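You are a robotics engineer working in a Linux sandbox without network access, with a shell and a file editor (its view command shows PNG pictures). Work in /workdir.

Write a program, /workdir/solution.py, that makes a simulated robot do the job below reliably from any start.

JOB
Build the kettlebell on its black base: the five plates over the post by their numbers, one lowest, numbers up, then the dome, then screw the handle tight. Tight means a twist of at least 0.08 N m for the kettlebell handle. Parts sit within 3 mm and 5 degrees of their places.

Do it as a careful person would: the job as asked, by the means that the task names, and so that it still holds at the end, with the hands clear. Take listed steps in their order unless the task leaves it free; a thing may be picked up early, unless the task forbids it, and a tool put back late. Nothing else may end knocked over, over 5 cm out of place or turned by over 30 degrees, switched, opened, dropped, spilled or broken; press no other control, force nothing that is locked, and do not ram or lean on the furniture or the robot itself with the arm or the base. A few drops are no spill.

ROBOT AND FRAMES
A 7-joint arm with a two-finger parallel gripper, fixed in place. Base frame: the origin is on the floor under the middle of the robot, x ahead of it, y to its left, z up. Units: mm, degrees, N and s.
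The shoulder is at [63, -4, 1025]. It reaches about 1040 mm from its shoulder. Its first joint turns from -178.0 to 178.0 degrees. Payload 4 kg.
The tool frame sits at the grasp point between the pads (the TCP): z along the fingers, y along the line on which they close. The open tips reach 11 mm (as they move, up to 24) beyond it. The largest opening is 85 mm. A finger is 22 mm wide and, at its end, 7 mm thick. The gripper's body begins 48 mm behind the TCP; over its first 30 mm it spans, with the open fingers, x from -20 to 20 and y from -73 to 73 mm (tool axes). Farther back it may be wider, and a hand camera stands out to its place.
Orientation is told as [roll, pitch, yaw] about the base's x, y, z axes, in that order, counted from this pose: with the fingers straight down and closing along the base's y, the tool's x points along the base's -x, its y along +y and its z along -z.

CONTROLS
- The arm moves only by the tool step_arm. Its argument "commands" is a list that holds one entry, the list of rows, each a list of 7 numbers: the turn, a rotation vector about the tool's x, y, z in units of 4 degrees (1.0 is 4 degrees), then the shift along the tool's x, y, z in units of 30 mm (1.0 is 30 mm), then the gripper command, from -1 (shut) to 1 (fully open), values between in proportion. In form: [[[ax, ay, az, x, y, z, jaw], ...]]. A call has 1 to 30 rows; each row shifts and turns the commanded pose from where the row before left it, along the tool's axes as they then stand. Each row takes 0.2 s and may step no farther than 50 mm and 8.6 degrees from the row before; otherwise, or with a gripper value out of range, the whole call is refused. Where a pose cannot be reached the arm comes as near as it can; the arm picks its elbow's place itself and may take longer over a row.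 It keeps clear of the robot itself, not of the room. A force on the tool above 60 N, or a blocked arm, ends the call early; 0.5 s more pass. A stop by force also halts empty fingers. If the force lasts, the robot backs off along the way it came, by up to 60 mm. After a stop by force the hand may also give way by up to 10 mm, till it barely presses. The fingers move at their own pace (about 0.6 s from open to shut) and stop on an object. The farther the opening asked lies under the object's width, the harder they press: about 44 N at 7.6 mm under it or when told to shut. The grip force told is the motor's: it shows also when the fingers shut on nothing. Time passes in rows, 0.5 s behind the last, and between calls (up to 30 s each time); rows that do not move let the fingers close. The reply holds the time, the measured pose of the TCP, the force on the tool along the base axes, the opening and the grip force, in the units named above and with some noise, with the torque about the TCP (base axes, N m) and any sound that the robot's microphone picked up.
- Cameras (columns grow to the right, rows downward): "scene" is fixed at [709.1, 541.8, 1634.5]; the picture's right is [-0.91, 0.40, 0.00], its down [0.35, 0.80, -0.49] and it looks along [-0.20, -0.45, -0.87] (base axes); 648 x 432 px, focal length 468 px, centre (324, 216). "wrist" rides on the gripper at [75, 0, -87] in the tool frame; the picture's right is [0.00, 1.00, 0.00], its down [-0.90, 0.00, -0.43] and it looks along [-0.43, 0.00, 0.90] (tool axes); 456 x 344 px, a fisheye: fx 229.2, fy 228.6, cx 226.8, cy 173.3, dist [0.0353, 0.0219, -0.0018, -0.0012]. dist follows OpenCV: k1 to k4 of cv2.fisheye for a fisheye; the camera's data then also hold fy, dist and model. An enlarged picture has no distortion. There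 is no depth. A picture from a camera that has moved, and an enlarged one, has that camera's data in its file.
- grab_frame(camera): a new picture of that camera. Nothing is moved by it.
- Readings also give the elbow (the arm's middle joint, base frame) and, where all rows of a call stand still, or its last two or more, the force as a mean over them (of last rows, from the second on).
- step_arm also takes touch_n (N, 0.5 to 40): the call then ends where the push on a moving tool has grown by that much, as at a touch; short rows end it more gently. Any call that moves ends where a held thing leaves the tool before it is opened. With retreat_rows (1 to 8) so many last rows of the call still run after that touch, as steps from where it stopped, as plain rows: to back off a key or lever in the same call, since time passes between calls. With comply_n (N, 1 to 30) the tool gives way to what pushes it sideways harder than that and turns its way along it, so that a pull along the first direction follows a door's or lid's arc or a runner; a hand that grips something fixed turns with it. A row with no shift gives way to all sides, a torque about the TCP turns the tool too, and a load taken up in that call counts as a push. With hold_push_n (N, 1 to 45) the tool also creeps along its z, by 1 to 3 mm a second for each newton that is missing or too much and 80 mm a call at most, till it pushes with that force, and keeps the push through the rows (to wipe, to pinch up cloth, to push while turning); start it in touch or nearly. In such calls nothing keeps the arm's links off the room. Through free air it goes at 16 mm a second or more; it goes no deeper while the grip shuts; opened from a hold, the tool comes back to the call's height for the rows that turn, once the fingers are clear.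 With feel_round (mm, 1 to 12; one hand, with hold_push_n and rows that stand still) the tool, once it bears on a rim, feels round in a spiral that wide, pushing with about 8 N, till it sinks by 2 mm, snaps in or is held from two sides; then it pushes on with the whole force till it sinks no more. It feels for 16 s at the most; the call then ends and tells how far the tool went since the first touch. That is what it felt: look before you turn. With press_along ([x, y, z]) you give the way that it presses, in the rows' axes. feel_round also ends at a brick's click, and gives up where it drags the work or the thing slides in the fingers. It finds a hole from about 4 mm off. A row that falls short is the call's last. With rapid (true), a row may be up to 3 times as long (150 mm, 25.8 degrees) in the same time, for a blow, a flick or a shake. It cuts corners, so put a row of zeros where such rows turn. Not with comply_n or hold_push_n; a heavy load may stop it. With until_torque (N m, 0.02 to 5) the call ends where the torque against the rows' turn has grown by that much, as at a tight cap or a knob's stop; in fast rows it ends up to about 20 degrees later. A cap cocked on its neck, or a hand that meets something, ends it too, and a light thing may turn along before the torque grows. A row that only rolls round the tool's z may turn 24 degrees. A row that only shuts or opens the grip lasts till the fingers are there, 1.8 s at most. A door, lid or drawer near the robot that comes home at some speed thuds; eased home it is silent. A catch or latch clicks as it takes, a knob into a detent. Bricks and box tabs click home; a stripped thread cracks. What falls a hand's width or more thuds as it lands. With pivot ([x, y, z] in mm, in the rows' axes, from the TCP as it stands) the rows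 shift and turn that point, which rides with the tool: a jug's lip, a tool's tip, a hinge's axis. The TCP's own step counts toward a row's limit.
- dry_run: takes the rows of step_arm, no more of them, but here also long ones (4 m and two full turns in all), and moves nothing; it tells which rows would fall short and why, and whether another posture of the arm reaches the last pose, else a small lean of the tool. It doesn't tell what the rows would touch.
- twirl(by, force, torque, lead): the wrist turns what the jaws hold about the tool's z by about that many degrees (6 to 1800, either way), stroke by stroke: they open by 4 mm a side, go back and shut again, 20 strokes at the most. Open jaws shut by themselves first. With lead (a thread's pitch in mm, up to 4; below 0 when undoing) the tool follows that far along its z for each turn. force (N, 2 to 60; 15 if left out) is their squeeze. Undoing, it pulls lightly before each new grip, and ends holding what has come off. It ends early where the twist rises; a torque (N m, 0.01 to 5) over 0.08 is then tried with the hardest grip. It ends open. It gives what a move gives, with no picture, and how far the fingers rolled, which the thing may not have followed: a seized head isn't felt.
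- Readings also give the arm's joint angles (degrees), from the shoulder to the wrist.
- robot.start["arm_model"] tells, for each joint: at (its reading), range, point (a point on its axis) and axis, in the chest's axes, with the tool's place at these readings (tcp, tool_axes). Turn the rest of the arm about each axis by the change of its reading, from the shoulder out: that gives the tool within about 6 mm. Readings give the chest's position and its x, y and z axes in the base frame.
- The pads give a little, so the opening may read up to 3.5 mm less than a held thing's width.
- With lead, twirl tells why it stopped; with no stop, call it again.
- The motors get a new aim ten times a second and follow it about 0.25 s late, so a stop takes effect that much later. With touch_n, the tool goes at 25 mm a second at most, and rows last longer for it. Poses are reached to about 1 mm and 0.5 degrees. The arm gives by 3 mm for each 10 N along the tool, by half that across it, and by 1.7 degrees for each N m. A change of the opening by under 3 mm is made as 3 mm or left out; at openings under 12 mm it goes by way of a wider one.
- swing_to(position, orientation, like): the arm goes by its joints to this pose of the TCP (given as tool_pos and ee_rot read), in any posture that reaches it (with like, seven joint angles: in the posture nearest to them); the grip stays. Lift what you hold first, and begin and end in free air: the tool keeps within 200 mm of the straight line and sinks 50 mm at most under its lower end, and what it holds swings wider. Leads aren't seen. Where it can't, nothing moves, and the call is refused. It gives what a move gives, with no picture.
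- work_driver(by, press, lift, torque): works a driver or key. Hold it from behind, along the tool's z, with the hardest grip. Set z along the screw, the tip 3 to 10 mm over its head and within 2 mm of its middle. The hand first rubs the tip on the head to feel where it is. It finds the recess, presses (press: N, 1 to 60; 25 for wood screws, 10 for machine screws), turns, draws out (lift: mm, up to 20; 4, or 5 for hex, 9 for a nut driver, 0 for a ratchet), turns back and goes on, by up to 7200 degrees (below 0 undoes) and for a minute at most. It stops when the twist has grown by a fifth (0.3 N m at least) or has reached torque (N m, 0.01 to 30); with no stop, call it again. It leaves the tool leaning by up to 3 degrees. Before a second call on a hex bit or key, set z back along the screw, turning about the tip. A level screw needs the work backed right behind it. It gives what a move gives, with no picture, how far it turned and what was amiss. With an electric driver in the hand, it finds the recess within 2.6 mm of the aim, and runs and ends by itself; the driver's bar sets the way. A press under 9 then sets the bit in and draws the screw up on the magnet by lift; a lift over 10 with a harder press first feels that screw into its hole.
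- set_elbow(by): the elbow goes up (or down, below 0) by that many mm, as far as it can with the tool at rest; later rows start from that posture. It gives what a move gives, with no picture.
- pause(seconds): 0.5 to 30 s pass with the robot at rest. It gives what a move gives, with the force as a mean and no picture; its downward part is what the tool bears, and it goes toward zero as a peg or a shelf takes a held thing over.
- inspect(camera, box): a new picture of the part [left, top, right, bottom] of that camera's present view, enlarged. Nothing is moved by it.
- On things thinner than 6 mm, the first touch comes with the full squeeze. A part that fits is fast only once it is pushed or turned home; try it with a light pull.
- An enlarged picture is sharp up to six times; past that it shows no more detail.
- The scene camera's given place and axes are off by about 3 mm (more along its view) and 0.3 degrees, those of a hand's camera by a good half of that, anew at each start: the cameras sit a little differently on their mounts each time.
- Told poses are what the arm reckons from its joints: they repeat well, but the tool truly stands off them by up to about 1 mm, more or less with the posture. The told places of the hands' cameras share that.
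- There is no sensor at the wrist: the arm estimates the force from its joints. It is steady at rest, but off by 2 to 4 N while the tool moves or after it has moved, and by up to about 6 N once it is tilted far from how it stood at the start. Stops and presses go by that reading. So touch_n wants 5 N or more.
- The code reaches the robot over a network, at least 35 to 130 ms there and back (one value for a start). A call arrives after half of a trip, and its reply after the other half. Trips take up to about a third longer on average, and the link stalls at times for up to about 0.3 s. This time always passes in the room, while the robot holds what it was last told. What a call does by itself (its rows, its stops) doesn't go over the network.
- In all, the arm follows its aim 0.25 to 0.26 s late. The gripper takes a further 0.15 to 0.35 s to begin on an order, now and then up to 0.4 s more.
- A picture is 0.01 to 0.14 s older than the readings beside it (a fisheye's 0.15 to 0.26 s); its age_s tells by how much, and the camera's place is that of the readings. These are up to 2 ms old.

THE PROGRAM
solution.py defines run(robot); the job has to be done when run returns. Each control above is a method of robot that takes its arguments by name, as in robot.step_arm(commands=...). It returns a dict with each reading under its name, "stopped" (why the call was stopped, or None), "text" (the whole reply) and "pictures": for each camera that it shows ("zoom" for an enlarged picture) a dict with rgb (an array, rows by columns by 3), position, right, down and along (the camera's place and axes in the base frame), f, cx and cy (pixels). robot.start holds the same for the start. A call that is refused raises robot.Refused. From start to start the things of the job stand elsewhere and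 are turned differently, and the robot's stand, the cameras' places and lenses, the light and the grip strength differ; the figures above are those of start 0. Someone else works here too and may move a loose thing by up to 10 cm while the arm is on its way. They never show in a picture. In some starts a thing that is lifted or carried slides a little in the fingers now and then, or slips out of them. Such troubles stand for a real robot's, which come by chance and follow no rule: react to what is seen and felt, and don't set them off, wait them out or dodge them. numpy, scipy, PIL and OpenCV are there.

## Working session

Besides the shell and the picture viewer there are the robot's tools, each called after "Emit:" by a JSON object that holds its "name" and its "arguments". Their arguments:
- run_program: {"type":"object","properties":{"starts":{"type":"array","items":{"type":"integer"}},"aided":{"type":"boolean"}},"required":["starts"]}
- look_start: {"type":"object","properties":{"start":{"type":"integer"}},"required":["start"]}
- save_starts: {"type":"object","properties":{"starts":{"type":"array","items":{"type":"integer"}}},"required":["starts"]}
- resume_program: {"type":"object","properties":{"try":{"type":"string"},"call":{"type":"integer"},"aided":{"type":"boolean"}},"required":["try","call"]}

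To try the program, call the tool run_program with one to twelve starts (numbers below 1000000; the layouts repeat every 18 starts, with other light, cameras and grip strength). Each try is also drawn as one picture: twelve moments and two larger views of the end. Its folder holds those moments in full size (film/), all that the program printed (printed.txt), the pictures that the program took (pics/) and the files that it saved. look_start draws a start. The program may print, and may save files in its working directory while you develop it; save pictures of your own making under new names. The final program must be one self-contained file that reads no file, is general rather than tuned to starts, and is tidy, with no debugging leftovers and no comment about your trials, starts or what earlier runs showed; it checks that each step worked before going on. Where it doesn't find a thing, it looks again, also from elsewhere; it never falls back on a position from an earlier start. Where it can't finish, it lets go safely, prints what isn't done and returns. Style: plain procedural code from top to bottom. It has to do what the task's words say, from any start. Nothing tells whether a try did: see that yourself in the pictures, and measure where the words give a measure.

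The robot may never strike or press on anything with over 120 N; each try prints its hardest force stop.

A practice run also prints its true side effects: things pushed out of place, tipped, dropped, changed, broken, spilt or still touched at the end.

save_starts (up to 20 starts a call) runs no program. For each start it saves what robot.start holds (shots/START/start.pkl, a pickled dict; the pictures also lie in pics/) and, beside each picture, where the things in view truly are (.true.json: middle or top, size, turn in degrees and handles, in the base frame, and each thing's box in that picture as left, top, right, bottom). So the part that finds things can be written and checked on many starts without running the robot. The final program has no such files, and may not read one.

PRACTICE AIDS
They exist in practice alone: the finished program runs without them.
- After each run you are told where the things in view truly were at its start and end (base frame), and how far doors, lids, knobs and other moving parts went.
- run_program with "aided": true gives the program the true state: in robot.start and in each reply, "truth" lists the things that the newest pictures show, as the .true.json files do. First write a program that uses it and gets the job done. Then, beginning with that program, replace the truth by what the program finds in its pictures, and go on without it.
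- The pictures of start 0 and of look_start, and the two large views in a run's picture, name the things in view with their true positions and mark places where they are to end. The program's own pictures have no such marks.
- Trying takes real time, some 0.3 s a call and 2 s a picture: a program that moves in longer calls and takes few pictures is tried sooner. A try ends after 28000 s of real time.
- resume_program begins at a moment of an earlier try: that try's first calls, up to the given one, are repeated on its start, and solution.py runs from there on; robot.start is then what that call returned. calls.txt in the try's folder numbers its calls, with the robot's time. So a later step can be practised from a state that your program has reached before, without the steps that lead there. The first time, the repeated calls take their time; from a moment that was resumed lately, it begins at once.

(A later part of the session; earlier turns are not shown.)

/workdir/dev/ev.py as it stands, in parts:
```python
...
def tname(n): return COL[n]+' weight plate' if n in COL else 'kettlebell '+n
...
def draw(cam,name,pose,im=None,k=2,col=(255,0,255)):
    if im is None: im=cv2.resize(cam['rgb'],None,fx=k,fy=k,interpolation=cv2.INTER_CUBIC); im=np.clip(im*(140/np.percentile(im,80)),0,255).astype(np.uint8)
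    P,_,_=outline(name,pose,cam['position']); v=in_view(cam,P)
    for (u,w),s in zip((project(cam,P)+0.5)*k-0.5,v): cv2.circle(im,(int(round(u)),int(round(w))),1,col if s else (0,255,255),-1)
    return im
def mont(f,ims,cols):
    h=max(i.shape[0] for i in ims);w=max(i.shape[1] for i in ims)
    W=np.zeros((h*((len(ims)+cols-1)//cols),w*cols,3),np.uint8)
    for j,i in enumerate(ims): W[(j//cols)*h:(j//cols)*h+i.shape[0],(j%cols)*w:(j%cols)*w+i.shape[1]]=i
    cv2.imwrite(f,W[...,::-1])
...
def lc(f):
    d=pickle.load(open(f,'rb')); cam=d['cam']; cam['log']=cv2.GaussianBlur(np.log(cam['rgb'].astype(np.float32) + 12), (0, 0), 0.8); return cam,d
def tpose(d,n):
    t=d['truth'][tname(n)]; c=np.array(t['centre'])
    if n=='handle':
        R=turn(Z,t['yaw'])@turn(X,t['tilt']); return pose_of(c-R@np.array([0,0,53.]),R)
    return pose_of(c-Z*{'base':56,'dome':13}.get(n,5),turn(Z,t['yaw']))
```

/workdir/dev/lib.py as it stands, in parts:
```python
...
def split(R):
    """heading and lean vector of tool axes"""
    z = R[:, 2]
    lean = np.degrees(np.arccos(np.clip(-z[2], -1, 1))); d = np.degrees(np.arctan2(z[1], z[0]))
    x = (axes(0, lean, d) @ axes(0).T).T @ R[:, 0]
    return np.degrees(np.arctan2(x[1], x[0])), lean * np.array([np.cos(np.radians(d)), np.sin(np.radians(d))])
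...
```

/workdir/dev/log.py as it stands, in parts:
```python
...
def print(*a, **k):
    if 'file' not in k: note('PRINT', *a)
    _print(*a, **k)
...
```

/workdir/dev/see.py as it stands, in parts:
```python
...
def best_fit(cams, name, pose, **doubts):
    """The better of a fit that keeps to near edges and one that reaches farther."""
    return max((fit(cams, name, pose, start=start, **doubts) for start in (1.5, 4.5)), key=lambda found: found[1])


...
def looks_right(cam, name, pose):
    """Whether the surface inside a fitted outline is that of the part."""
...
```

Emit:
{"name": "run_program", "arguments": {"starts": [56,59,60,61,62,64,65,66,67,68,69,71], "aided": true}}

```text
start 56: the program ran to its end; ended at 630 s after 363 calls; force stops 0; side effects: none; picture: runs/016_start56/film.png
truly, at the start (base frame, mm): kettlebell base middle [697.0, 101.0, 816.0], turned 12.0 degrees; red weight plate middle [553.0, 33.0, 765.0], turned -101.0 degrees; orange weight plate middle [551.0, 325.0, 765.0], turned 87.0 degrees; yellow weight plate middle [527.0, -158.0, 765.0], turned 33.0 degrees; green weight plate middle [704.0, 288.0, 765.0], turned -136.0 degrees; blue weight plate middle [547.0, 186.0, 765.0], turned 112.0 degrees; kettlebell dome middle [731.0, -25.0, 773.0], turned -84.0 degrees; kettlebell handle middle [713.0, -178.0, 776.0], turned 88.0 degrees
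truly, at the end (base frame, mm): kettlebell base middle [697.0, 101.0, 816.0], turned 11.0 degrees; red weight plate middle [696.0, 101.0, 787.0], turned -82.0 degrees; orange weight plate middle [697.0, 101.0, 797.0], turned 98.0 degrees; yellow weight plate middle [697.0, 102.0, 807.0], turned 99.0 degrees; green weight plate middle [697.0, 101.0, 817.0], turned -81.0 degrees; blue weight plate middle [696.0, 101.0, 827.0], turned 98.0 degrees; kettlebell dome middle [696.0, 101.0, 845.0], turned -94.0 degrees; kettlebell handle middle [697.0, 101.0, 911.0], turned -177.0 degrees
truly, parts that move: top left drawer unit drawer slides from 0 (shut) to 455 (open) mm: 0 at the start, 0 to 0 on the way, 0 at the end; second left drawer unit drawer slides from 0 (shut) to 455 (open) mm: 0 at the start, 0 to 0 on the way, 0 at the end; dial turns from 0 (shut) to 355 (open) degrees: 0 at the start, 0 to 0 on the way, 0 at the end; third left drawer unit drawer slides from 0 (shut) to 455 (open) mm: 0 at the start, 0 to 0 on the way, 0 at the end
stack plate 4: the part slipped out of the fingers
stack plate 4: 4 is not under the fingers
stack plate 4: 4 is no longer where it was
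stack plate 4: the part slipped out of the fingers
start the handle on its thread: the part slipped out of the fingers
The kettlebell is built.

start 59: the program ran to its end; ended at 554 s after 293 calls; force stops 0; side effects: none; picture: runs/016_start59/film.png
truly, at the start (base frame, mm): kettlebell base middle [637.0, 139.0, 816.0], turned -91.0 degrees; red weight plate middle [481.0, 63.0, 765.0], turned 0.0 degrees; orange weight plate middle [536.0, 381.0, 765.0], turned -103.0 degrees; yellow weight plate middle [518.0, -148.0, 765.0], turned -105.0 degrees; green weight plate middle [688.0, 266.0, 765.0], turned 10.0 degrees; blue weight plate middle [502.0, 227.0, 765.0], turned 54.0 degrees; kettlebell dome middle [610.0, -2.0, 773.0], turned -90.0 degrees; kettlebell handle middle [674.0, -146.0, 776.0], turned 93.0 degrees
truly, at the end (base frame, mm): red weight plate middle [637.0, 139.0, 787.0], turned -77.0 degrees; orange weight plate middle [637.0, 140.0, 797.0], turned -78.0 degrees; yellow weight plate middle [638.0, 139.0, 807.0], turned -77.0 degrees; green weight plate middle [638.0, 139.0, 817.0], turned -77.0 degrees; blue weight plate middle [638.0, 139.0, 827.0], turned 103.0 degrees; kettlebell dome middle [637.0, 139.0, 845.0], turned -77.0 degrees; kettlebell handle middle [637.0, 139.0, 911.0], turned 175.0 degrees
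truly, parts that move: top left drawer unit drawer slides from 0 (shut) to 455 (open) mm: 0 at the start, 0 to 0 on the way, 0 at the end; second left drawer unit drawer slides from 0 (shut) to 455 (open) mm: 0 at the start, 0 to 0 on the way, 0 at the end; dial turns from 0 (shut) to 355 (open) degrees: 0 at the start, 0 to 0 on the way, 0 at the end; third left drawer unit drawer slides from 0 (shut) to 455 (open) mm: 0 at the start, 0 to 0 on the way, 0 at the end; left counter cupboard door turns from 0 (shut) to 108 (open) degrees: 0 at the start, 0 to 0 on the way, 0 at the end
The kettlebell is built.

start 60: the program ran to its end; ended at 523 s after 286 calls; force stops 0; side effects: none; picture: runs/016_start60/film.png
truly, at the start (base frame, mm): kettlebell base middle [579.0, 184.0, 816.0], turned 77.0 degrees; red weight plate middle [472.0, 31.0, 765.0], turned -68.0 degrees; orange weight plate middle [459.0, 367.0, 765.0], turned -115.0 degrees; yellow weight plate middle [446.0, -188.0, 765.0], turned -97.0 degrees; green weight plate middle [620.0, 337.0, 765.0], turned 165.0 degrees; blue weight plate middle [434.0, 215.0, 765.0], turned 163.0 degrees; kettlebell dome middle [641.0, 0.0, 773.0], turned -95.0 degrees; kettlebell handle middle [600.0, -177.0, 776.0], turned -171.0 degrees
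truly, at the end (base frame, mm): red weight plate middle [579.0, 184.0, 787.0], turned -72.0 degrees; orange weight plate middle [579.0, 184.0, 797.0], turned -71.0 degrees; yellow weight plate middle [578.0, 184.0, 807.0], turned -71.0 degrees; green weight plate middle [579.0, 184.0, 817.0], turned 109.0 degrees; blue weight plate middle [578.0, 183.0, 827.0], turned 108.0 degrees; kettlebell dome middle [578.0, 184.0, 845.0], turned -76.0 degrees; kettlebell handle middle [578.0, 184.0, 911.0], turned -166.0 degrees
truly, parts that move: top left drawer unit drawer slides from 0 (shut) to 455 (open) mm: 0 at the start, 0 to 0 on the way, 0 at the end; second left drawer unit drawer slides from 0 (shut) to 455 (open) mm: 0 at the start, 0 to 0 on the way, 0 at the end; third left drawer unit drawer slides from 0 (shut) to 455 (open) mm: 0 at the start, 0 to 0 on the way, 0 at the end; left counter cupboard door turns from 0 (shut) to 108 (open) degrees: 0 at the start, 0 to 0 on the way, 0 at the end
The kettlebell is built.

start 61: the program ran to its end; ended at 475 s after 339 calls; force stops 0; side effects: none; picture: runs/016_start61/film.png
truly, at the start (base frame, mm): kettlebell base middle [712.0, 103.0, 816.0], turned 96.0 degrees; red weight plate middle [527.0, -17.0, 765.0], turned 138.0 degrees; orange weight plate middle [545.0, 311.0, 765.0], turned -101.0 degrees; yellow weight plate middle [525.0, -203.0, 765.0], turned -147.0 degrees; green weight plate middle [725.0, 255.0, 765.0], turned 110.0 degrees; blue weight plate middle [543.0, 158.0, 765.0], turned 55.0 degrees; kettlebell dome middle [680.0, -64.0, 773.0], turned -97.0 degrees; kettlebell handle middle [689.0, -176.0, 776.0], turned -12.0 degrees
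truly, at the end (base frame, mm): kettlebell base middle [712.0, 103.0, 816.0], turned 96.0 degrees; red weight plate middle [711.0, 103.0, 787.0], turned 98.0 degrees; orange weight plate middle [712.0, 104.0, 797.0], turned -84.0 degrees; yellow weight plate middle [712.0, 104.0, 807.0], turned -80.0 degrees; green weight plate middle [712.0, 104.0, 817.0], turned 100.0 degrees; blue weight plate middle [713.0, 103.0, 827.0], turned 99.0 degrees; kettlebell dome middle [712.0, 103.0, 845.0], turned -63.0 degrees; kettlebell handle middle [546.0, -202.0, 813.0], turned 12.0 degrees
truly, parts that move: top left drawer unit drawer slides from 0 (shut) to 455 (open) mm: 0 at the start, 0 to 0 on the way, 0 at the end; second left drawer unit drawer slides from 0 (shut) to 455 (open) mm: 0 at the start, 0 to 0 on the way, 0 at the end; third left drawer unit drawer slides from 0 (shut) to 455 (open) mm: 0 at the start, 0 to 0 on the way, 0 at the end; left counter cupboard door turns from 0 (shut) to 108 (open) degrees: 0 at the start, 0 to 0 on the way, 0 at the end
start the handle on its thread: handle is no longer where it was
start the handle on its thread: cannot find ['handle']
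start the handle on its thread: cannot find ['handle']
start the handle on its thread: cannot find ['handle']
start the handle on its thread: cannot find ['handle']
start the handle on its thread: cannot find ['handle']
start the handle on its thread: cannot find ['handle']
Not done: start the handle on its thread, screw the handle tight, move the hand clear

start 62: the program ran to its end; ended at 254 s after 164 calls; force stops 0; side effects: none; picture: runs/016_start62/film.png
truly, at the start (base frame, mm): kettlebell base middle [632.0, 142.0, 816.0], turned -88.0 degrees; red weight plate middle [502.0, -11.0, 765.0], turned -139.0 degrees; orange weight plate middle [484.0, 354.0, 765.0], turned -79.0 degrees; yellow weight plate middle [493.0, -189.0, 765.0], turned -173.0 degrees; green weight plate middle [655.0, 322.0, 765.0], turned 30.0 degrees; blue weight plate middle [485.0, 138.0, 765.0], turned -165.0 degrees; kettlebell dome middle [670.0, -6.0, 773.0], turned 28.0 degrees; kettlebell handle middle [667.0, -176.0, 776.0], turned 9.0 degrees; top left drawer unit drawer middle [639.0, 150.0, 648.0], slid to 0.0 (shut 0.0, open 455.0); kitchen timer middle [892.0, 182.0, 1177.0], turned -90.0 degrees; dial middle [892.0, 182.0, 1208.0], turned to 0.0 degrees (shut 0.0, open 355.0); tea towel middle [871.0, 163.0, 763.0], its own corners [[757.0, -4.0, 761.0], [761.0, -3.0, 763.0], [760.0, 4.0, 764.0], [760.0, 9.0, 766.0]], 26% lying open; tea tin middle [902.0, 22.0, 1216.0], turned -80.0 degrees
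truly, at the end (base frame, mm): kettlebell base middle [632.0, 141.0, 816.0], turned -88.0 degrees; red weight plate middle [632.0, 141.0, 787.0], turned -76.0 degrees; orange weight plate middle [633.0, 142.0, 797.0], turned -77.0 degrees; yellow weight plate middle [632.0, 141.0, 807.0], turned -79.0 degrees; green weight plate middle [634.0, 252.0, 765.0], turned -57.0 degrees; blue weight plate middle [485.0, 138.0, 765.0], turned -165.0 degrees; kettlebell dome middle [670.0, -6.0, 773.0], turned 28.0 degrees; kettlebell handle middle [667.0, -176.0, 776.0], turned 9.0 degrees; top left drawer unit drawer middle [639.0, 150.0, 648.0], slid to 0.0 (shut 0.0, open 455.0); tea towel middle [871.0, 163.0, 763.0], its own corners [[757.0, -4.0, 761.0], [761.0, -3.0, 763.0], [760.0, 4.0, 764.0], [760.0, 9.0, 766.0]], 26% lying open; kitchen timer middle [892.0, 182.0, 1177.0], turned -90.0 degrees; dial middle [892.0, 182.0, 1208.0], turned to 0.0 degrees (shut 0.0, open 355.0); second left drawer unit drawer middle [639.0, 150.0, 519.0], slid to 0.0 (shut 0.0, open 455.0); glass storage jar middle [933.0, 312.0, 1242.0], turned 3.0 degrees
truly, parts that move: top left drawer unit drawer slides from 0 (shut) to 455 (open) mm: 0 at the start, 0 to 0 on the way, 0 at the end; dial turns from 0 (shut) to 355 (open) degrees: 0 at the start, 0 to 0 on the way, 0 at the end; second left drawer unit drawer slides from 0 (shut) to 455 (open) mm: 0 at the start, 0 to 0 on the way, 0 at the end; third left drawer unit drawer slides from 0 (shut) to 455 (open) mm: 0 at the start, 0 to 0 on the way, 0 at the end
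stack plate 4: the part slipped out of the fingers
stack plate 4: the fingers did not get down beside 4
stack plate 4: the fingers did not get down beside 4
stack plate 4: the fingers did not get down beside 4
stack plate 4: the fingers did not get down beside 4
stack plate 4: the fingers did not get down beside 4
stack plate 4: the fingers did not get down beside 4
Not done: stack plate 4, stack plate 5, put on the dome, start the handle on its thread, screw the handle tight, move the hand clear

start 64: the program ran to its end; ended at 511 s after 282 calls; force stops 0; side effects: none; picture: runs/016_start64/film.png
truly, at the start (base frame, mm): kettlebell base middle [681.0, 183.0, 816.0], turned -153.0 degrees; red weight plate middle [511.0, 75.0, 765.0], turned -96.0 degrees; orange weight plate middle [528.0, 395.0, 765.0], turned 36.0 degrees; yellow weight plate middle [505.0, -154.0, 765.0], turned 139.0 degrees; green weight plate middle [694.0, 343.0, 765.0], turned -83.0 degrees; blue weight plate middle [484.0, 224.0, 765.0], turned -91.0 degrees; kettlebell dome middle [650.0, 27.0, 773.0], turned 157.0 degrees; kettlebell handle middle [742.0, -112.0, 813.0], turned 0.0 degrees
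truly, at the end (base frame, mm): red weight plate middle [679.0, 182.0, 787.0], turned -75.0 degrees; orange weight plate middle [680.0, 183.0, 797.0], turned -74.0 degrees; yellow weight plate middle [679.0, 184.0, 807.0], turned 106.0 degrees; green weight plate middle [680.0, 184.0, 817.0], turned -74.0 degrees; blue weight plate middle [680.0, 183.0, 827.0], turned -74.0 degrees; kettlebell dome middle [679.0, 184.0, 845.0], turned 170.0 degrees; kettlebell handle middle [680.0, 183.0, 911.0], turned -18.0 degrees
truly, parts that move: top left drawer unit drawer slides from 0 (shut) to 455 (open) mm: 0 at the start, 0 to 0 on the way, 0 at the end; second left drawer unit drawer slides from 0 (shut) to 455 (open) mm: 0 at the start, 0 to 0 on the way, 0 at the end; dial turns from 0 (shut) to 355 (open) degrees: 0 at the start, 0 to 0 on the way, 0 at the end; third left drawer unit drawer slides from 0 (shut) to 455 (open) mm: 0 at the start, 0 to 0 on the way, 0 at the end; left counter cupboard door turns from 0 (shut) to 108 (open) degrees: 0 at the start, 0 to 0 on the way, 0 at the end; spray bottle trigger turns from 0 (shut) to 20 (open) degrees: -0 at the start, -0 to -0 on the way, -0 at the end
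The kettlebell is built.

start 65: the program ran to its end; ended at 541 s after 299 calls; force stops 0; side effects: none; picture: runs/016_start65/film.png
truly, at the start (base frame, mm): kettlebell base middle [616.0, 135.0, 816.0], turned -101.0 degrees; red weight plate middle [449.0, 54.0, 765.0], turned 32.0 degrees; orange weight plate middle [441.0, 325.0, 765.0], turned -97.0 degrees; yellow weight plate middle [465.0, -151.0, 765.0], turned -139.0 degrees; green weight plate middle [645.0, 322.0, 765.0], turned 5.0 degrees; blue weight plate middle [434.0, 196.0, 765.0], turned -92.0 degrees; kettlebell dome middle [635.0, -4.0, 773.0], turned -88.0 degrees; kettlebell handle middle [647.0, -133.0, 776.0], turned 2.0 degrees; tea tin middle [852.0, 22.0, 1216.0], turned -80.0 degrees; kitchen timer middle [842.0, 183.0, 1177.0], turned -90.0 degrees; lid middle [852.0, 22.0, 1267.0], turned -80.0 degrees; dial middle [842.0, 183.0, 1208.0], turned to 0.0 degrees (shut 0.0, open 355.0)
truly, at the end (base frame, mm): red weight plate middle [615.0, 136.0, 787.0], turned 104.0 degrees; orange weight plate middle [615.0, 136.0, 797.0], turned -77.0 degrees; yellow weight plate middle [615.0, 135.0, 807.0], turned -76.0 degrees; green weight plate middle [615.0, 134.0, 817.0], turned -77.0 degrees; blue weight plate middle [615.0, 136.0, 827.0], turned -76.0 degrees; kettlebell dome middle [614.0, 136.0, 845.0], turned -74.0 degrees; kettlebell handle middle [615.0, 135.0, 911.0], turned 11.0 degrees
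truly, parts that move: dial turns from 0 (shut) to 355 (open) degrees: 0 at the start, 0 to 0 on the way, 0 at the end; top left drawer unit drawer slides from 0 (shut) to 455 (open) mm: 0 at the start, 0 to 0 on the way, 0 at the end; second left drawer unit drawer slides from 0 (shut) to 455 (open) mm: 0 at the start, 0 to 0 on the way, 0 at the end; third left drawer unit drawer slides from 0 (shut) to 455 (open) mm: 0 at the start, 0 to 0 on the way, 0 at the end
The kettlebell is built.

start 66: the program ran to its end; ended at 602 s after 329 calls; force stops 0; side effects: none; picture: runs/016_start66/film.png
truly, at the start (base frame, mm): kettlebell base middle [598.0, 200.0, 816.0], turned -88.0 degrees; red weight plate middle [484.0, 73.0, 765.0], turned -86.0 degrees; orange weight plate middle [445.0, 354.0, 765.0], turned 103.0 degrees; yellow weight plate middle [450.0, -100.0, 765.0], turned 173.0 degrees; green weight plate middle [610.0, 344.0, 765.0], turned 76.0 degrees; blue weight plate middle [460.0, 211.0, 765.0], turned 173.0 degrees; kettlebell dome middle [625.0, 54.0, 773.0], turned 174.0 degrees; kettlebell handle middle [601.0, -93.0, 776.0], turned 108.0 degrees
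truly, at the end (base frame, mm): red weight plate middle [598.0, 200.0, 787.0], turned -73.0 degrees; orange weight plate middle [597.0, 201.0, 797.0], turned 110.0 degrees; yellow weight plate middle [597.0, 201.0, 807.0], turned -71.0 degrees; green weight plate middle [598.0, 201.0, 817.0], turned 110.0 degrees; blue weight plate middle [597.0, 200.0, 827.0], turned 112.0 degrees; kettlebell dome middle [598.0, 201.0, 845.0], turned -172.0 degrees; kettlebell handle middle [598.0, 200.0, 911.0], turned -166.0 degrees
truly, parts that move: top left drawer unit drawer slides from 0 (shut) to 455 (open) mm: 0 at the start, 0 to 0 on the way, 0 at the end; second left drawer unit drawer slides from 0 (shut) to 455 (open) mm: 0 at the start, 0 to 0 on the way, 0 at the end; third left drawer unit drawer slides from 0 (shut) to 455 (open) mm: 0 at the start, 0 to 0 on the way, 0 at the end
stack plate 2: the part slipped out of the fingers
stack plate 3: the part slipped out of the fingers
The kettlebell is built.

start 67: the program ran to its end; ended at 516 s after 294 calls; force stops 0; side effects: none; picture: runs/016_start67/film.png
truly, at the start (base frame, mm): kettlebell base middle [686.0, 75.0, 816.0], turned -96.0 degrees; red weight plate middle [506.0, 3.0, 765.0], turned 95.0 degrees; orange weight plate middle [555.0, 299.0, 765.0], turned -85.0 degrees; yellow weight plate middle [534.0, -238.0, 765.0], turned -46.0 degrees; green weight plate middle [709.0, 256.0, 765.0], turned 80.0 degrees; blue weight plate middle [550.0, 156.0, 765.0], turned 81.0 degrees; kettlebell dome middle [657.0, -41.0, 773.0], turned 1.0 degrees; kettlebell handle middle [710.0, -219.0, 776.0], turned 47.0 degrees
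truly, at the end (base frame, mm): red weight plate middle [688.0, 74.0, 787.0], turned 95.0 degrees; orange weight plate middle [688.0, 74.0, 797.0], turned -84.0 degrees; yellow weight plate middle [687.0, 73.0, 807.0], turned -84.0 degrees; green weight plate middle [687.0, 74.0, 817.0], turned 95.0 degrees; blue weight plate middle [687.0, 73.0, 827.0], turned 95.0 degrees; kettlebell dome middle [687.0, 74.0, 845.0], turned 6.0 degrees; kettlebell handle middle [687.0, 74.0, 911.0], turned 1.0 degrees
truly, parts that move: top left drawer unit drawer slides from 0 (shut) to 455 (open) mm: 0 at the start, 0 to 0 on the way, 0 at the end; second left drawer unit drawer slides from 0 (shut) to 455 (open) mm: 0 at the start, 0 to 0 on the way, 0 at the end; third left drawer unit drawer slides from 0 (shut) to 455 (open) mm: 0 at the start, 0 to 0 on the way, 0 at the end; left counter cupboard door turns from 0 (shut) to 108 (open) degrees: 0 at the start, 0 to 0 on the way, 0 at the end
The kettlebell is built.

start 68: the program ran to its end; ended at 571 s after 311 calls; force stops 0; side effects: none; picture: runs/016_start68/film.png
truly, at the start (base frame, mm): kettlebell base middle [730.0, 87.0, 816.0], turned 121.0 degrees; red weight plate middle [546.0, -64.0, 765.0], turned -104.0 degrees; orange weight plate middle [532.0, 307.0, 765.0], turned -97.0 degrees; yellow weight plate middle [565.0, -252.0, 765.0], turned -17.0 degrees; green weight plate middle [696.0, 255.0, 765.0], turned 21.0 degrees; blue weight plate middle [542.0, 96.0, 765.0], turned -84.0 degrees; kettlebell dome middle [719.0, -59.0, 773.0], turned -10.0 degrees; kettlebell handle middle [726.0, -170.0, 776.0], turned -160.0 degrees
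truly, at the end (base frame, mm): kettlebell base middle [728.0, 86.0, 816.0], turned 120.0 degrees; red weight plate middle [728.0, 85.0, 787.0], turned -84.0 degrees; orange weight plate middle [729.0, 86.0, 797.0], turned -84.0 degrees; yellow weight plate middle [728.0, 85.0, 807.0], turned 97.0 degrees; green weight plate middle [728.0, 85.0, 817.0], turned -84.0 degrees; blue weight plate middle [729.0, 86.0, 827.0], turned -84.0 degrees; kettlebell dome middle [728.0, 86.0, 845.0], turned 6.0 degrees; kettlebell handle middle [728.0, 86.0, 911.0], turned 108.0 degrees
truly, parts that move: top left drawer unit drawer slides from 0 (shut) to 455 (open) mm: 0 at the start, 0 to 0 on the way, 0 at the end; dial turns from 0 (shut) to 355 (open) degrees: 0 at the start, 0 to 0 on the way, 0 at the end; second left drawer unit drawer slides from 0 (shut) to 455 (open) mm: 0 at the start, 0 to 0 on the way, 0 at the end; third left drawer unit drawer slides from 0 (shut) to 455 (open) mm: 0 at the start, 0 to 0 on the way, 0 at the end; left counter cupboard door turns from 0 (shut) to 108 (open) degrees: 0 at the start, 0 to 0 on the way, 0 at the end
stack plate 1: the part slipped out of the fingers
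The kettlebell is built.

start 69: the program ran to its end; ended at 638 s after 251 calls; force stops 0; side effects: none; picture: runs/016_start69/film.png
truly, at the start (base frame, mm): kettlebell base middle [687.0, 166.0, 816.0], turned 20.0 degrees; red weight plate middle [530.0, 66.0, 765.0], turned 99.0 degrees; orange weight plate middle [485.0, 350.0, 765.0], turned -93.0 degrees; yellow weight plate middle [503.0, -99.0, 765.0], turned -38.0 degrees; green weight plate middle [622.0, 304.0, 765.0], turned -93.0 degrees; blue weight plate middle [479.0, 226.0, 765.0], turned 3.0 degrees; kettlebell dome middle [680.0, 37.0, 773.0], turned -92.0 degrees; kettlebell handle middle [676.0, -101.0, 776.0], turned 165.0 degrees
truly, at the end (base frame, mm): kettlebell base middle [687.0, 165.0, 816.0], turned 21.0 degrees; red weight plate middle [687.0, 165.0, 787.0], turned -74.0 degrees; orange weight plate middle [687.0, 165.0, 797.0], turned -79.0 degrees; yellow weight plate middle [687.0, 165.0, 807.0], turned -74.0 degrees; green weight plate middle [682.0, 189.0, 817.0], turned -77.0 degrees; blue weight plate middle [479.0, 226.0, 765.0], turned 3.0 degrees; kettlebell dome middle [680.0, 37.0, 773.0], turned -92.0 degrees; kettlebell handle middle [676.0, -101.0, 776.0], turned 165.0 degrees; tea towel middle [871.0, 213.0, 763.0], its own corners [[757.0, 46.0, 761.0], [761.0, 47.0, 763.0], [760.0, 54.0, 764.0], [760.0, 59.0, 766.0]], 26% lying open; sponge middle [790.0, -210.0, 776.0]
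truly, parts that move: top left drawer unit drawer slides from 0 (shut) to 455 (open) mm: 0 at the start, 0 to 0 on the way, 0 at the end; second left drawer unit drawer slides from 0 (shut) to 455 (open) mm: 0 at the start, 0 to 0 on the way, 0 at the end; third left drawer unit drawer slides from 0 (shut) to 455 (open) mm: 0 at the start, 0 to 0 on the way, 0 at the end
stack plate 1: the part slipped out of the fingers
stack plate 1: the part slipped out of the fingers
stack plate 2: the part slipped out of the fingers
stack plate 3: the part slipped out of the fingers
stack plate 4: the part slipped out of the fingers
stack plate 4: cannot find [4]
stack plate 4: cannot find [4]
stack plate 4: cannot find [4]
stack plate 4: the fingers did not get down beside 4
stack plate 4: the fingers did not get down beside 4
stack plate 4: the fingers did not get down beside 4
Not done: stack plate 4, stack plate 5, put on the dome, start the handle on its thread, screw the handle tight, move the hand clear

start 71: the program ran to its end; ended at 309 s after 208 calls; force stops 0; side effects: none; picture: runs/016_start71/film.png
truly, at the start (base frame, mm): kettlebell base middle [714.0, 180.0, 816.0], turned -84.0 degrees; red weight plate middle [544.0, 78.0, 765.0], turned -123.0 degrees; orange weight plate middle [565.0, 409.0, 765.0], turned 72.0 degrees; yellow weight plate middle [529.0, -140.0, 765.0], turned -93.0 degrees; green weight plate middle [729.0, 348.0, 765.0], turned -99.0 degrees; blue weight plate middle [552.0, 252.0, 765.0], turned -77.0 degrees; kettlebell dome middle [718.0, 46.0, 773.0], turned -113.0 degrees; kettlebell handle middle [689.0, -129.0, 776.0], turned 117.0 degrees
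truly, at the end (base frame, mm): kettlebell base middle [714.0, 180.0, 816.0], turned -84.0 degrees; red weight plate middle [715.0, 179.0, 787.0], turned -75.0 degrees; orange weight plate middle [714.0, 179.0, 797.0], turned 105.0 degrees; yellow weight plate middle [713.0, 180.0, 807.0], turned -75.0 degrees; green weight plate middle [714.0, 180.0, 817.0], turned -75.0 degrees; blue weight plate middle [714.0, 180.0, 827.0], turned -75.0 degrees; kettlebell dome middle [714.0, 180.0, 845.0], turned -101.0 degrees; kettlebell handle middle [689.0, -129.0, 776.0], turned 117.0 degrees; sponge middle [840.0, -210.0, 776.0]; used paper cup middle [770.0, -380.0, 799.0], turned -70.0 degrees; used paper cup middle [900.0, -400.0, 799.0], turned -120.0 degrees; tea towel middle [921.0, 213.0, 763.0], its own corners [[807.0, 46.0, 761.0], [811.0, 47.0, 763.0], [810.0, 54.0, 764.0], [810.0, 59.0, 766.0]], 26% lying open; tea tin middle [952.0, 72.0, 1216.0], turned -80.0 degrees; spray bottle middle [1130.0, -220.0, 895.0], turned -70.0 degrees; smoked glass middle [800.0, -530.0, 821.0], turned 50.0 degrees
truly, parts that move: top left drawer unit drawer slides from 0 (shut) to 455 (open) mm: 0 at the start, 0 to 0 on the way, 0 at the end; second left drawer unit drawer slides from 0 (shut) to 455 (open) mm: 0 at the start, 0 to 0 on the way, 0 at the end; dial turns from 0 (shut) to 355 (open) degrees: 0 at the start, 0 to 0 on the way, 0 at the end; third left drawer unit drawer slides from 0 (shut) to 455 (open) mm: 0 at the start, 0 to 0 on the way, 0 at the end; left counter cupboard door turns from 0 (shut) to 108 (open) degrees: 0 at the start, 0 to 0 on the way, 0 at the end
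start the handle on its thread: handle is no longer where it was
start the handle on its thread: handle is no longer where it was
start the handle on its thread: handle is no longer where it was
start the handle on its thread: handle is no longer where it was
start the handle on its thread: handle is no longer where it was
start the handle on its thread: handle is no longer where it was
start the handle on its thread: handle is no longer where it was
Not done: start the handle on its thread, screw the handle tight, move the hand clear
```

```bash
cd /workdir; cat > dev/slid.py <<'E'
import sys,re,ast,glob
for d in sys.argv[1:]:
    print('==',d)
    prev=None; t0=None; lastt=-9
    lines=open(d+'/moves.txt').read().split('\n')
    for i,l in enumerate(lines):
        m=re.search(r"\('SLID', (\[.*?\]), ([0-9.]+)\)",l)
        if not m: prev=None; continue
        t=float(l.split()[0]); v=ast.literal_eval(m.group(1)); pos=re.search(r"\} (\[.*?\])",l).group(1)
        if prev is None: t0=float(lines[i-1].split()[0]); prev=[0,0,0]
        if v[2]-prev[2]<-2.5: print(' t %.1f (%.1f after grip; call from %.1f) dz %.1f'%(t,t-t0,float(lines[i-1].split()[0])-t0,v[2]-prev[2]),v,'tilt',m.group(2),pos,re.search(r" w ([0-9.]+ [0-9.]+)",l).group(1), l[l.find('] ',l.find(' w '))+2:l.find("('SLID")][:110])
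        prev=v
E
python dev/slid.py runs/015_start{37,36} runs/016_start{56,59,60,61,62,64,65,66,67,68,69,71}
```

```text
== runs/015_start37
 t 69.7 (5.2 after grip; call from 2.4) dz -3.7 [0.6, -0.5, -3.9] tilt 0 [635.1, 78.0, 916.9] 34.0 33.2 None 
 t 259.6 (3.6 after grip; call from 1.4) dz -26.3 [45.5, -45.0, -24.9] tilt 98 [479.4, -64.7, 814.4] 0.0 26.9 stopped in row 9: the held thing left the tool; the commanded pose is now the measured one 
 t 354.4 (8.5 after grip; call from 2.2) dz -5.9 [-0.2, -0.5, -4.9] tilt 1 [639.6, 79.2, 989.9] 20.8 33.1 None 
== runs/015_start36
 t 88.7 (4.2 after grip; call from 2.4) dz -127.0 [-15.3, 26.1, -126.5] tilt 7 [587.6, 203.7, 920.0] 0.0 25.6 stopped in row 7: the held thing left the tool; the commanded pose is now the measured one 
 t 143.0 (5.1 after grip; call from 2.3) dz -3.7 [-0.5, 0.4, -3.4] tilt 1 [669.4, 39.3, 916.7] 33.8 34.3 None 
 t 341.1 (8.6 after grip; call from 2.2) dz -9.5 [0.4, -0.5, -7.9] tilt 0 [673.3, 39.6, 990.4] 20.9 34.9 None 
== runs/016_start56
 t 146.8 (3.9 after grip; call from 2.3) dz -133.2 [3.0, 25.5, -132.6] tilt 0 [694.2, 219.3, 919.2] 0.0 27.4 stopped in row 5: the held thing left the tool; the commanded pose is now the measured one 
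 t 188.8 (4.0 after grip; call from 2.4) dz -134.2 [11.2, 39.8, -133.6] tilt 0 [699.1, 219.9, 920.3] 0.0 28.4 stopped in row 6: the held thing left the tool; the commanded pose is now the measured one 
 t 303.5 (3.2 after grip; call from 1.3) dz -26.6 [40.3, -3.5, -26.3] tilt 98 [656.9, -150.2, 814.0] 0.0 28.3 stopped in row 6: the held thing left the tool; the commanded pose is now the measured one 
== runs/016_start59
== runs/016_start60
== runs/016_start61
== runs/016_start62
 t 165.8 (6.6 after grip; call from 2.3) dz -129.8 [1.2, 89.3, -129.4] tilt 4 [628.6, 158.6, 919.2] 0.0 19.2 stopped in row 19: the held thing left the tool; the commanded pose is now the measured one 
== runs/016_start64
== runs/016_start65
== runs/016_start66
 t 53.8 (4.7 after grip; call from 2.6) dz -3.8 [0.3, 0.4, -3.7] tilt 0 [591.3, 198.8, 915.7] 34.0 33.8 None 
 t 82.1 (2.3 after grip; call from 0.0) dz -130.4 [1.6, -0.2, -130.4] tilt 2 [439.2, 354.2, 918.9] 23.7 0.1 stopped in row 9: the held thing left the tool; the commanded pose is now the measured one 
 t 139.1 (1.8 after grip; call from 0.0) dz -113.8 [-0.6, 1.2, -113.8] tilt 0 [449.1, -95.6, 900.3] 0.0 22.9 stopped in row 7: the held thing left the tool; the commanded pose is now the measured one 
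 t 233.4 (6.0 after grip; call from 2.4) dz -4.6 [-0.1, 0.2, -4.2] tilt 1 [593.9, 199.3, 917.1] 34.0 33.9 None 
== runs/016_start67
== runs/016_start68
 t 54.1 (1.6 after grip; call from 0.0) dz -89.9 [1.5, -1.1, -89.9] tilt 0 [538.1, -63.8, 876.1] 0.0 22.6 stopped in row 6: the held thing left the tool; the commanded pose is now the measured one 
== runs/016_start69
 t 49.1 (2.3 after grip; call from 0.0) dz -112.9 [-41.3, -17.8, -112.9] tilt 10 [524.6, 63.7, 919.1] 0.0 26.4 stopped in row 9: the held thing left the tool; the commanded pose is now the measured one 
 t 70.8 (1.3 after grip; call from 0.0) dz -67.0 [-1.5, 1.8, -67.0] tilt 0 [473.1, 31.9, 852.6] 15.6 2.6 stopped in row 5: the held thing left the tool; the commanded pose is now the measured one 
 t 135.6 (1.3 after grip; call from 0.0) dz -66.6 [1.1, -0.9, -66.6] tilt 0 [479.8, 349.1, 852.5] 0.0 26.7 stopped in row 5: the held thing left the tool; the commanded pose is now the measured one 
 t 163.9 (2.4 after grip; call from 0.0) dz -4.2 [0.4, -0.1, -4.2] tilt 1 [480.9, 345.4, 918.6] 33.5 33.1 None 
 t 192.0 (1.4 after grip; call from 0.0) dz -81.2 [0.7, 0.5, -81.2] tilt 0 [498.9, -103.7, 867.1] 0.0 23.1 stopped in row 5: the held thing left the tool; the commanded pose is now the measured one 
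 t 219.8 (2.4 after grip; call from 0.0) dz -2.9 [0.5, 0.5, -2.9] tilt 0 [499.3, -104.2, 918.9] 33.9 33.0 None 
 t 264.2 (4.2 after grip; call from 2.4) dz -80.2 [-9.1, 24.6, -80.3] tilt 0 [680.7, 163.0, 918.1] 24.2 1.0 stopped in row 8: the held thing left the tool; the commanded pose is now the measured one 
== runs/016_start71
```

```bash
cd /workdir; echo 61; awk '$1>240' runs/016_start61/notes.txt | cut -c1-150 | head -50; echo 71; grep -n -i -E "handle|lead" runs/016_start71/notes.txt | head -20;  echo 62; awk '$1>160' runs/016_start62/notes.txt | cut -c1-150 | head -20; cat dev/ev.py dev/mont.py
```

```text
61
246.3 #33 touch handle 1.3
247.8 #33 grip handle 20.6 [0.1 0.2 2.5]
255.1 #33 set down handle -1.0
261.5 #34 look handle 25 0.4 (array([ 559.5, -210. ,  776.1]), 98)
261.5 #35 look handle 120 0.61 (array([ 546.9, -201.6,  775.3]), 98)
265.0 #36 free handle 0.74 [ 547.  -201.7  774.6] 98.5
265.0 #36 close handle 0.76 [ 546.9 -201.7  775.2]
272.6 #36 touch handle 1.4
273.9 #36 grip handle 20.6 [ 0.2 -0.3  1.8]
273.9 #36 upend 1.0 [47, 47, 47]
280.4 #37 held handle 0.94 [-0.1  1.3  6.2] [-4.   0.6 -0.9]
287.1 #37 set down handle -0.6
301.4 #38 look dome 25 0.84 (array([713.5, 105.1, 837.5]), 0)
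301.4 #38 tip 0.95
301.4 #38 stack dome [713.5 105.1 832.5] 832.0 [713.7 104.3 873. ]
303.9 #39 look handle 25 0.35 (array([ 531.2, -205. ,  810. ]), 0)
303.9 #40 look handle 120 0.36 (array([ 530.3, -205.2,  809.9]), 0)
303.9 #40 PRINT start the handle on its thread: handle is no longer where it was
310.4 #43 lead [ 536. -196.  810.] False 0.42
310.4 #44 lead [ 560. -220.  776.] False 0.4
310.4 #45 lead [792. 412. 810.] False 0.31
318.4 #48 lead [ 524. -208.  810.] False 0.31
318.4 #49 lead [848. 432. 810.] False 0.44
326.6 #52 lead [ 544. -192.  810.] False 0.34
326.6 #53 lead [ 560. -248.  776.] False 0.34
326.6 #54 lead [432. 192. 810.] False 0.34
326.6 #54 PRINT start the handle on its thread: cannot find ['handle']
338.2 #57 lead [ 536. -196.  810.] False 0.38
338.2 #58 lead [ 560. -220.  776.] False 0.39
338.2 #59 lead [800. 420. 810.] False 0.38
338.2 #60 lead [820. 456. 810.] False 0.25
347.1 #63 lead [ 564. -200.  810.] False 0.48
347.1 #64 lead [ 520. -208.  810.] False 0.3
347.1 #65 lead [820. 400. 810.] False 0.43
356.1 #68 lead [ 544. -196.  810.] False 0.36
356.1 #69 lead [ 560. -248.  776.] False 0.36
356.1 #70 lead [424. 208. 810.] False 0.34
356.1 #70 PRINT start the handle on its thread: cannot find ['handle']
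367.2 #73 lead [ 536. -196.  810.] False 0.39
367.2 #74 lead [ 560. -220.  776.] False 0.33
367.2 #75 lead [792. 412. 810.] False 0.4
374.7 #78 lead [ 560. -200.  810.] False 0.0
374.7 #79 lead [820. 400. 810.] False 0.42
382.6 #82 lead [ 556. -200.  810.] False 0.35
382.6 #83 lead [432. 192. 810.] False 0.34
382.6 #84 lead [ 556. -240.  776.] False 0.34
382.6 #84 PRINT start the handle on its thread: cannot find ['handle']
394.0 #87 lead [ 536. -196.  810.] False 0.38
394.0 #88 lead [ 556. -212.  776.] False 0.39
394.0 #89 lead [800. 420. 810.] False 0.37
71
8: 10.6 #3 lead [ 684. -128.  776.] False 0.88
88:224.0 #32 look handle 25 0.0 None
89:224.0 #33 look handle 120 0.31 (array([ 692.2, -124.6,  776.4]), 98)
90:224.0 #33 PRINT start the handle on its thread: handle is no longer where it was
91:232.1 #36 lead [ 684. -128.  776.] False 0.85
92:237.1 #37 look handle 25 0.0 None
93:237.1 #38 look handle 120 0.32 (array([ 692.6, -124.5,  776.4]), 98)
94:237.1 #38 PRINT start the handle on its thread: handle is no longer where it was
95:245.2 #41 lead [ 684. -128.  776.] False 0.87
96:250.4 #42 look handle 25 0.0 None
97:250.4 #43 look handle 120 0.36 (array([ 690.3, -123.4,  776.2]), 98)
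98:250.4 #43 PRINT start the handle on its thread: handle is no longer where it was
99:257.9 #46 lead [ 684. -128.  776.] False 0.89
100:263.5 #47 look handle 25 0.0 None
101:263.5 #48 look handle 120 0.28 (array([ 729.8, -145.4,  810.1]), 0)
102:263.5 #48 PRINT start the handle on its thread: handle is no longer where it was
103:271.8 #51 lead [ 692. -140.  776.] False 0.85
104:277.3 #52 look handle 25 0.0 None
105:277.3 #53 look handle 120 0.22 (array([ 728.7, -158.3,  810. ]), 0)
106:277.3 #53 PRINT start the handle on its thread: handle is no longer where it was
62
165.8 #21 PRINT stack plate 4: the part slipped out of the fingers
171.6 #23 search 4 False 0.66 [635. 253. 765.]
175.6 #24 look 4 25 0.84 (array([633.2, 252.4, 763.8]), 5)
177.4 #25 free 4 0.94 [633.3 252.9 764.7] 1.4
177.4 #25 close 4 0.94 [633.2 252.9 765.1]
182.8 #25 touch 4 10.5
182.8 #25 PRINT stack plate 4: the fingers did not get down beside 4
187.4 #26 look 4 25 0.89 (array([633.4, 253.4, 764.3]), 4)
189.2 #27 free 4 0.94 [633.3 252.9 764.6] 1.3
189.2 #27 close 4 0.94 [633.2 252.9 765. ]
195.7 #27 touch 4 6.7
195.7 #27 PRINT stack plate 4: the fingers did not get down beside 4
201.2 #28 look 4 25 0.87 (array([633.2, 253.1, 764. ]), 4)
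203.0 #29 free 4 0.94 [633.5 252.9 764.5] 1.3
203.0 #29 close 4 0.94 [633.4 252.9 765. ]
210.5 #29 touch 4 6.4
210.5 #29 PRINT stack plate 4: the fingers did not get down beside 4
215.1 #30 look 4 25 0.86 (array([633.9, 253.4, 764.2]), 4)
216.9 #31 free 4 0.94 [633.4 252.7 765. ] 1.3
216.9 #31 close 4 0.94 [633.3 252.7 765.3]
import sys,pickle,time; sys.path.insert(0,'/workdir/dev')
from see import *
R0=np.diag([-1.,1,-1])
STARTS=[18,19,20,22,23,26,27,28,29,31,32,35]
COL={1:'red',2:'orange',3:'yellow',4:'green',5:'blue'}
def tname(n): return COL[n]+' weight plate' if n in COL else 'kettlebell '+n
def load(f,reading=None):
    r=pickle.load(open(f,'rb')); cam=dict(list(r['pictures'].values())[0]); rd=reading or r['reading']
    cam['tool']=pose_of(rd['tool_pos'],Rotation.from_euler('xyz',rd['ee_rot'],degrees=True).as_matrix()@R0); cam['width']=rd['width']
    cam['log']=cv2.GaussianBlur(np.log(cam['rgb'].astype(np.float32) + 12), (0, 0), 0.8)
    return cam,{t['name']:t for t in r.get('truth',[])}
UP=pose_of([0,0,COUNTER]); LY=pose_of([0,0,COUNTER+LYING_HUB_HEIGHT],turn(X,LYING_TILT))
def draw(cam,name,pose,im=None,k=2,col=(255,0,255)):
    if im is None: im=cv2.resize(cam['rgb'],None,fx=k,fy=k,interpolation=cv2.INTER_CUBIC); im=np.clip(im*(140/np.percentile(im,80)),0,255).astype(np.uint8)
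    P,_,_=outline(name,pose,cam['position']); v=in_view(cam,P)
    for (u,w),s in zip((project(cam,P)+0.5)*k-0.5,v): cv2.circle(im,(int(round(u)),int(round(w))),1,col if s else (0,255,255),-1)
    return im
def mont(f,ims,cols):
    h=max(i.shape[0] for i in ims);w=max(i.shape[1] for i in ims)
    W=np.zeros((h*((len(ims)+cols-1)//cols),w*cols,3),np.uint8)
    for j,i in enumerate(ims): W[(j//cols)*h:(j//cols)*h+i.shape[0],(j%cols)*w:(j%cols)*w+i.shape[1]]=i
    cv2.imwrite(f,W[...,::-1])
def note(*a): pass
import see; see.note=note
def lc(f):
    d=pickle.load(open(f,'rb')); cam=d['cam']; cam['log']=cv2.GaussianBlur(np.log(cam['rgb'].astype(np.float32) + 12), (0, 0), 0.8); return cam,d
def tpose(d,n):
    t=d['truth'][tname(n)]; c=np.array(t['centre'])
    if n=='handle':
        R=turn(Z,t['yaw'])@turn(X,t['tilt']); return pose_of(c-R@np.array([0,0,53.]),R)
    return pose_of(c-Z*{'base':56,'dome':13}.get(n,5),turn(Z,t['yaw']))
import sys,pickle,numpy as np
from PIL import Image, ImageDraw
def load(f):
    if f.endswith('.pkl'):
        r=pickle.load(open(f,'rb')); p=r['pictures']; return Image.fromarray(list(p.values())[0]['rgb'])
    return Image.open(f).convert('RGB')
cols=int(sys.argv[2]); sz=int(sys.argv[3]); fs=sys.argv[4:]
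ims=[load(f) for f in fs]
ims=[im.resize((sz,int(sz*im.height/im.width)),Image.LANCZOS) for im in ims]
h=max(i.height for i in ims)
W=Image.new('RGB',(cols*sz,h*((len(ims)+cols-1)//cols)))
for j,im in enumerate(ims):
    ImageDraw.Draw(im).text((3,3),fs[j].split('/')[-1],fill=(255,0,255))
    W.paste(im,((j%cols)*sz,(j//cols)*h))
W.save(sys.argv[1])
```

```bash
cd /workdir; cat > dev/show.py <<'E'
import sys; sys.path.insert(0,'/workdir/dev')
from ev import *
ims=[]
for a in sys.argv[3:]:
    f,n=a.split(':'); n=int(n) if n.isdigit() else n
    cam,d=lc('runs/%s.pkl'%f)
    im=np.clip(cam['rgb']*(150/np.percentile(cam['rgb'],80)),0,255).astype(np.uint8).copy()
    if n!='-' and tname(n) in d['truth']:
        p=tpose(d,n); im=draw(cam,n,p,im,k=1); q,s=best_fit([cam],n,p); print(a,'share from truth',round(s,2),np.round(q[:3,3]-p[:3,3],1),looks_right(cam,n,q), 'eye',np.round(cam['position']))
    ims.append(cv2.resize(im,(500,int(500*im.shape[0]/im.shape[1]))))
mont(sys.argv[1],ims,int(sys.argv[2]))
E
python dev/show.py /tmp/a.png 3 016_start61/c034:handle 016_start61/c039:handle 016_start61/c043:handle 016_start61/c063:handle 016_start71/c032:handle 016_start71/c033:handle
```

```text
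016_start61/c034:handle share from truth 0.93 [ 1.8  1.2 -0. ] False eye [ 596. -282. 1005.]
016_start61/c039:handle share from truth 0.93 [ 1.   1.2 -0. ] False eye [ 597.  -77. 1017.]
016_start61/c043:handle share from truth 0.91 [ 0.8  2.7 -0. ] False eye [ 406.   52. 1240.]
016_start61/c063:handle share from truth 0.92 [ 0.9  1.2 -0. ] False eye [ 335. -169. 1240.]
016_start71/c032:handle share from truth 0.82 [-1.1 -0.2 -0. ] False eye [ 727. -155. 1027.]
016_start71/c033:handle share from truth 0.65 [-0.8 -0.5 -0. ] False eye [ 727. -155. 1027.]
```

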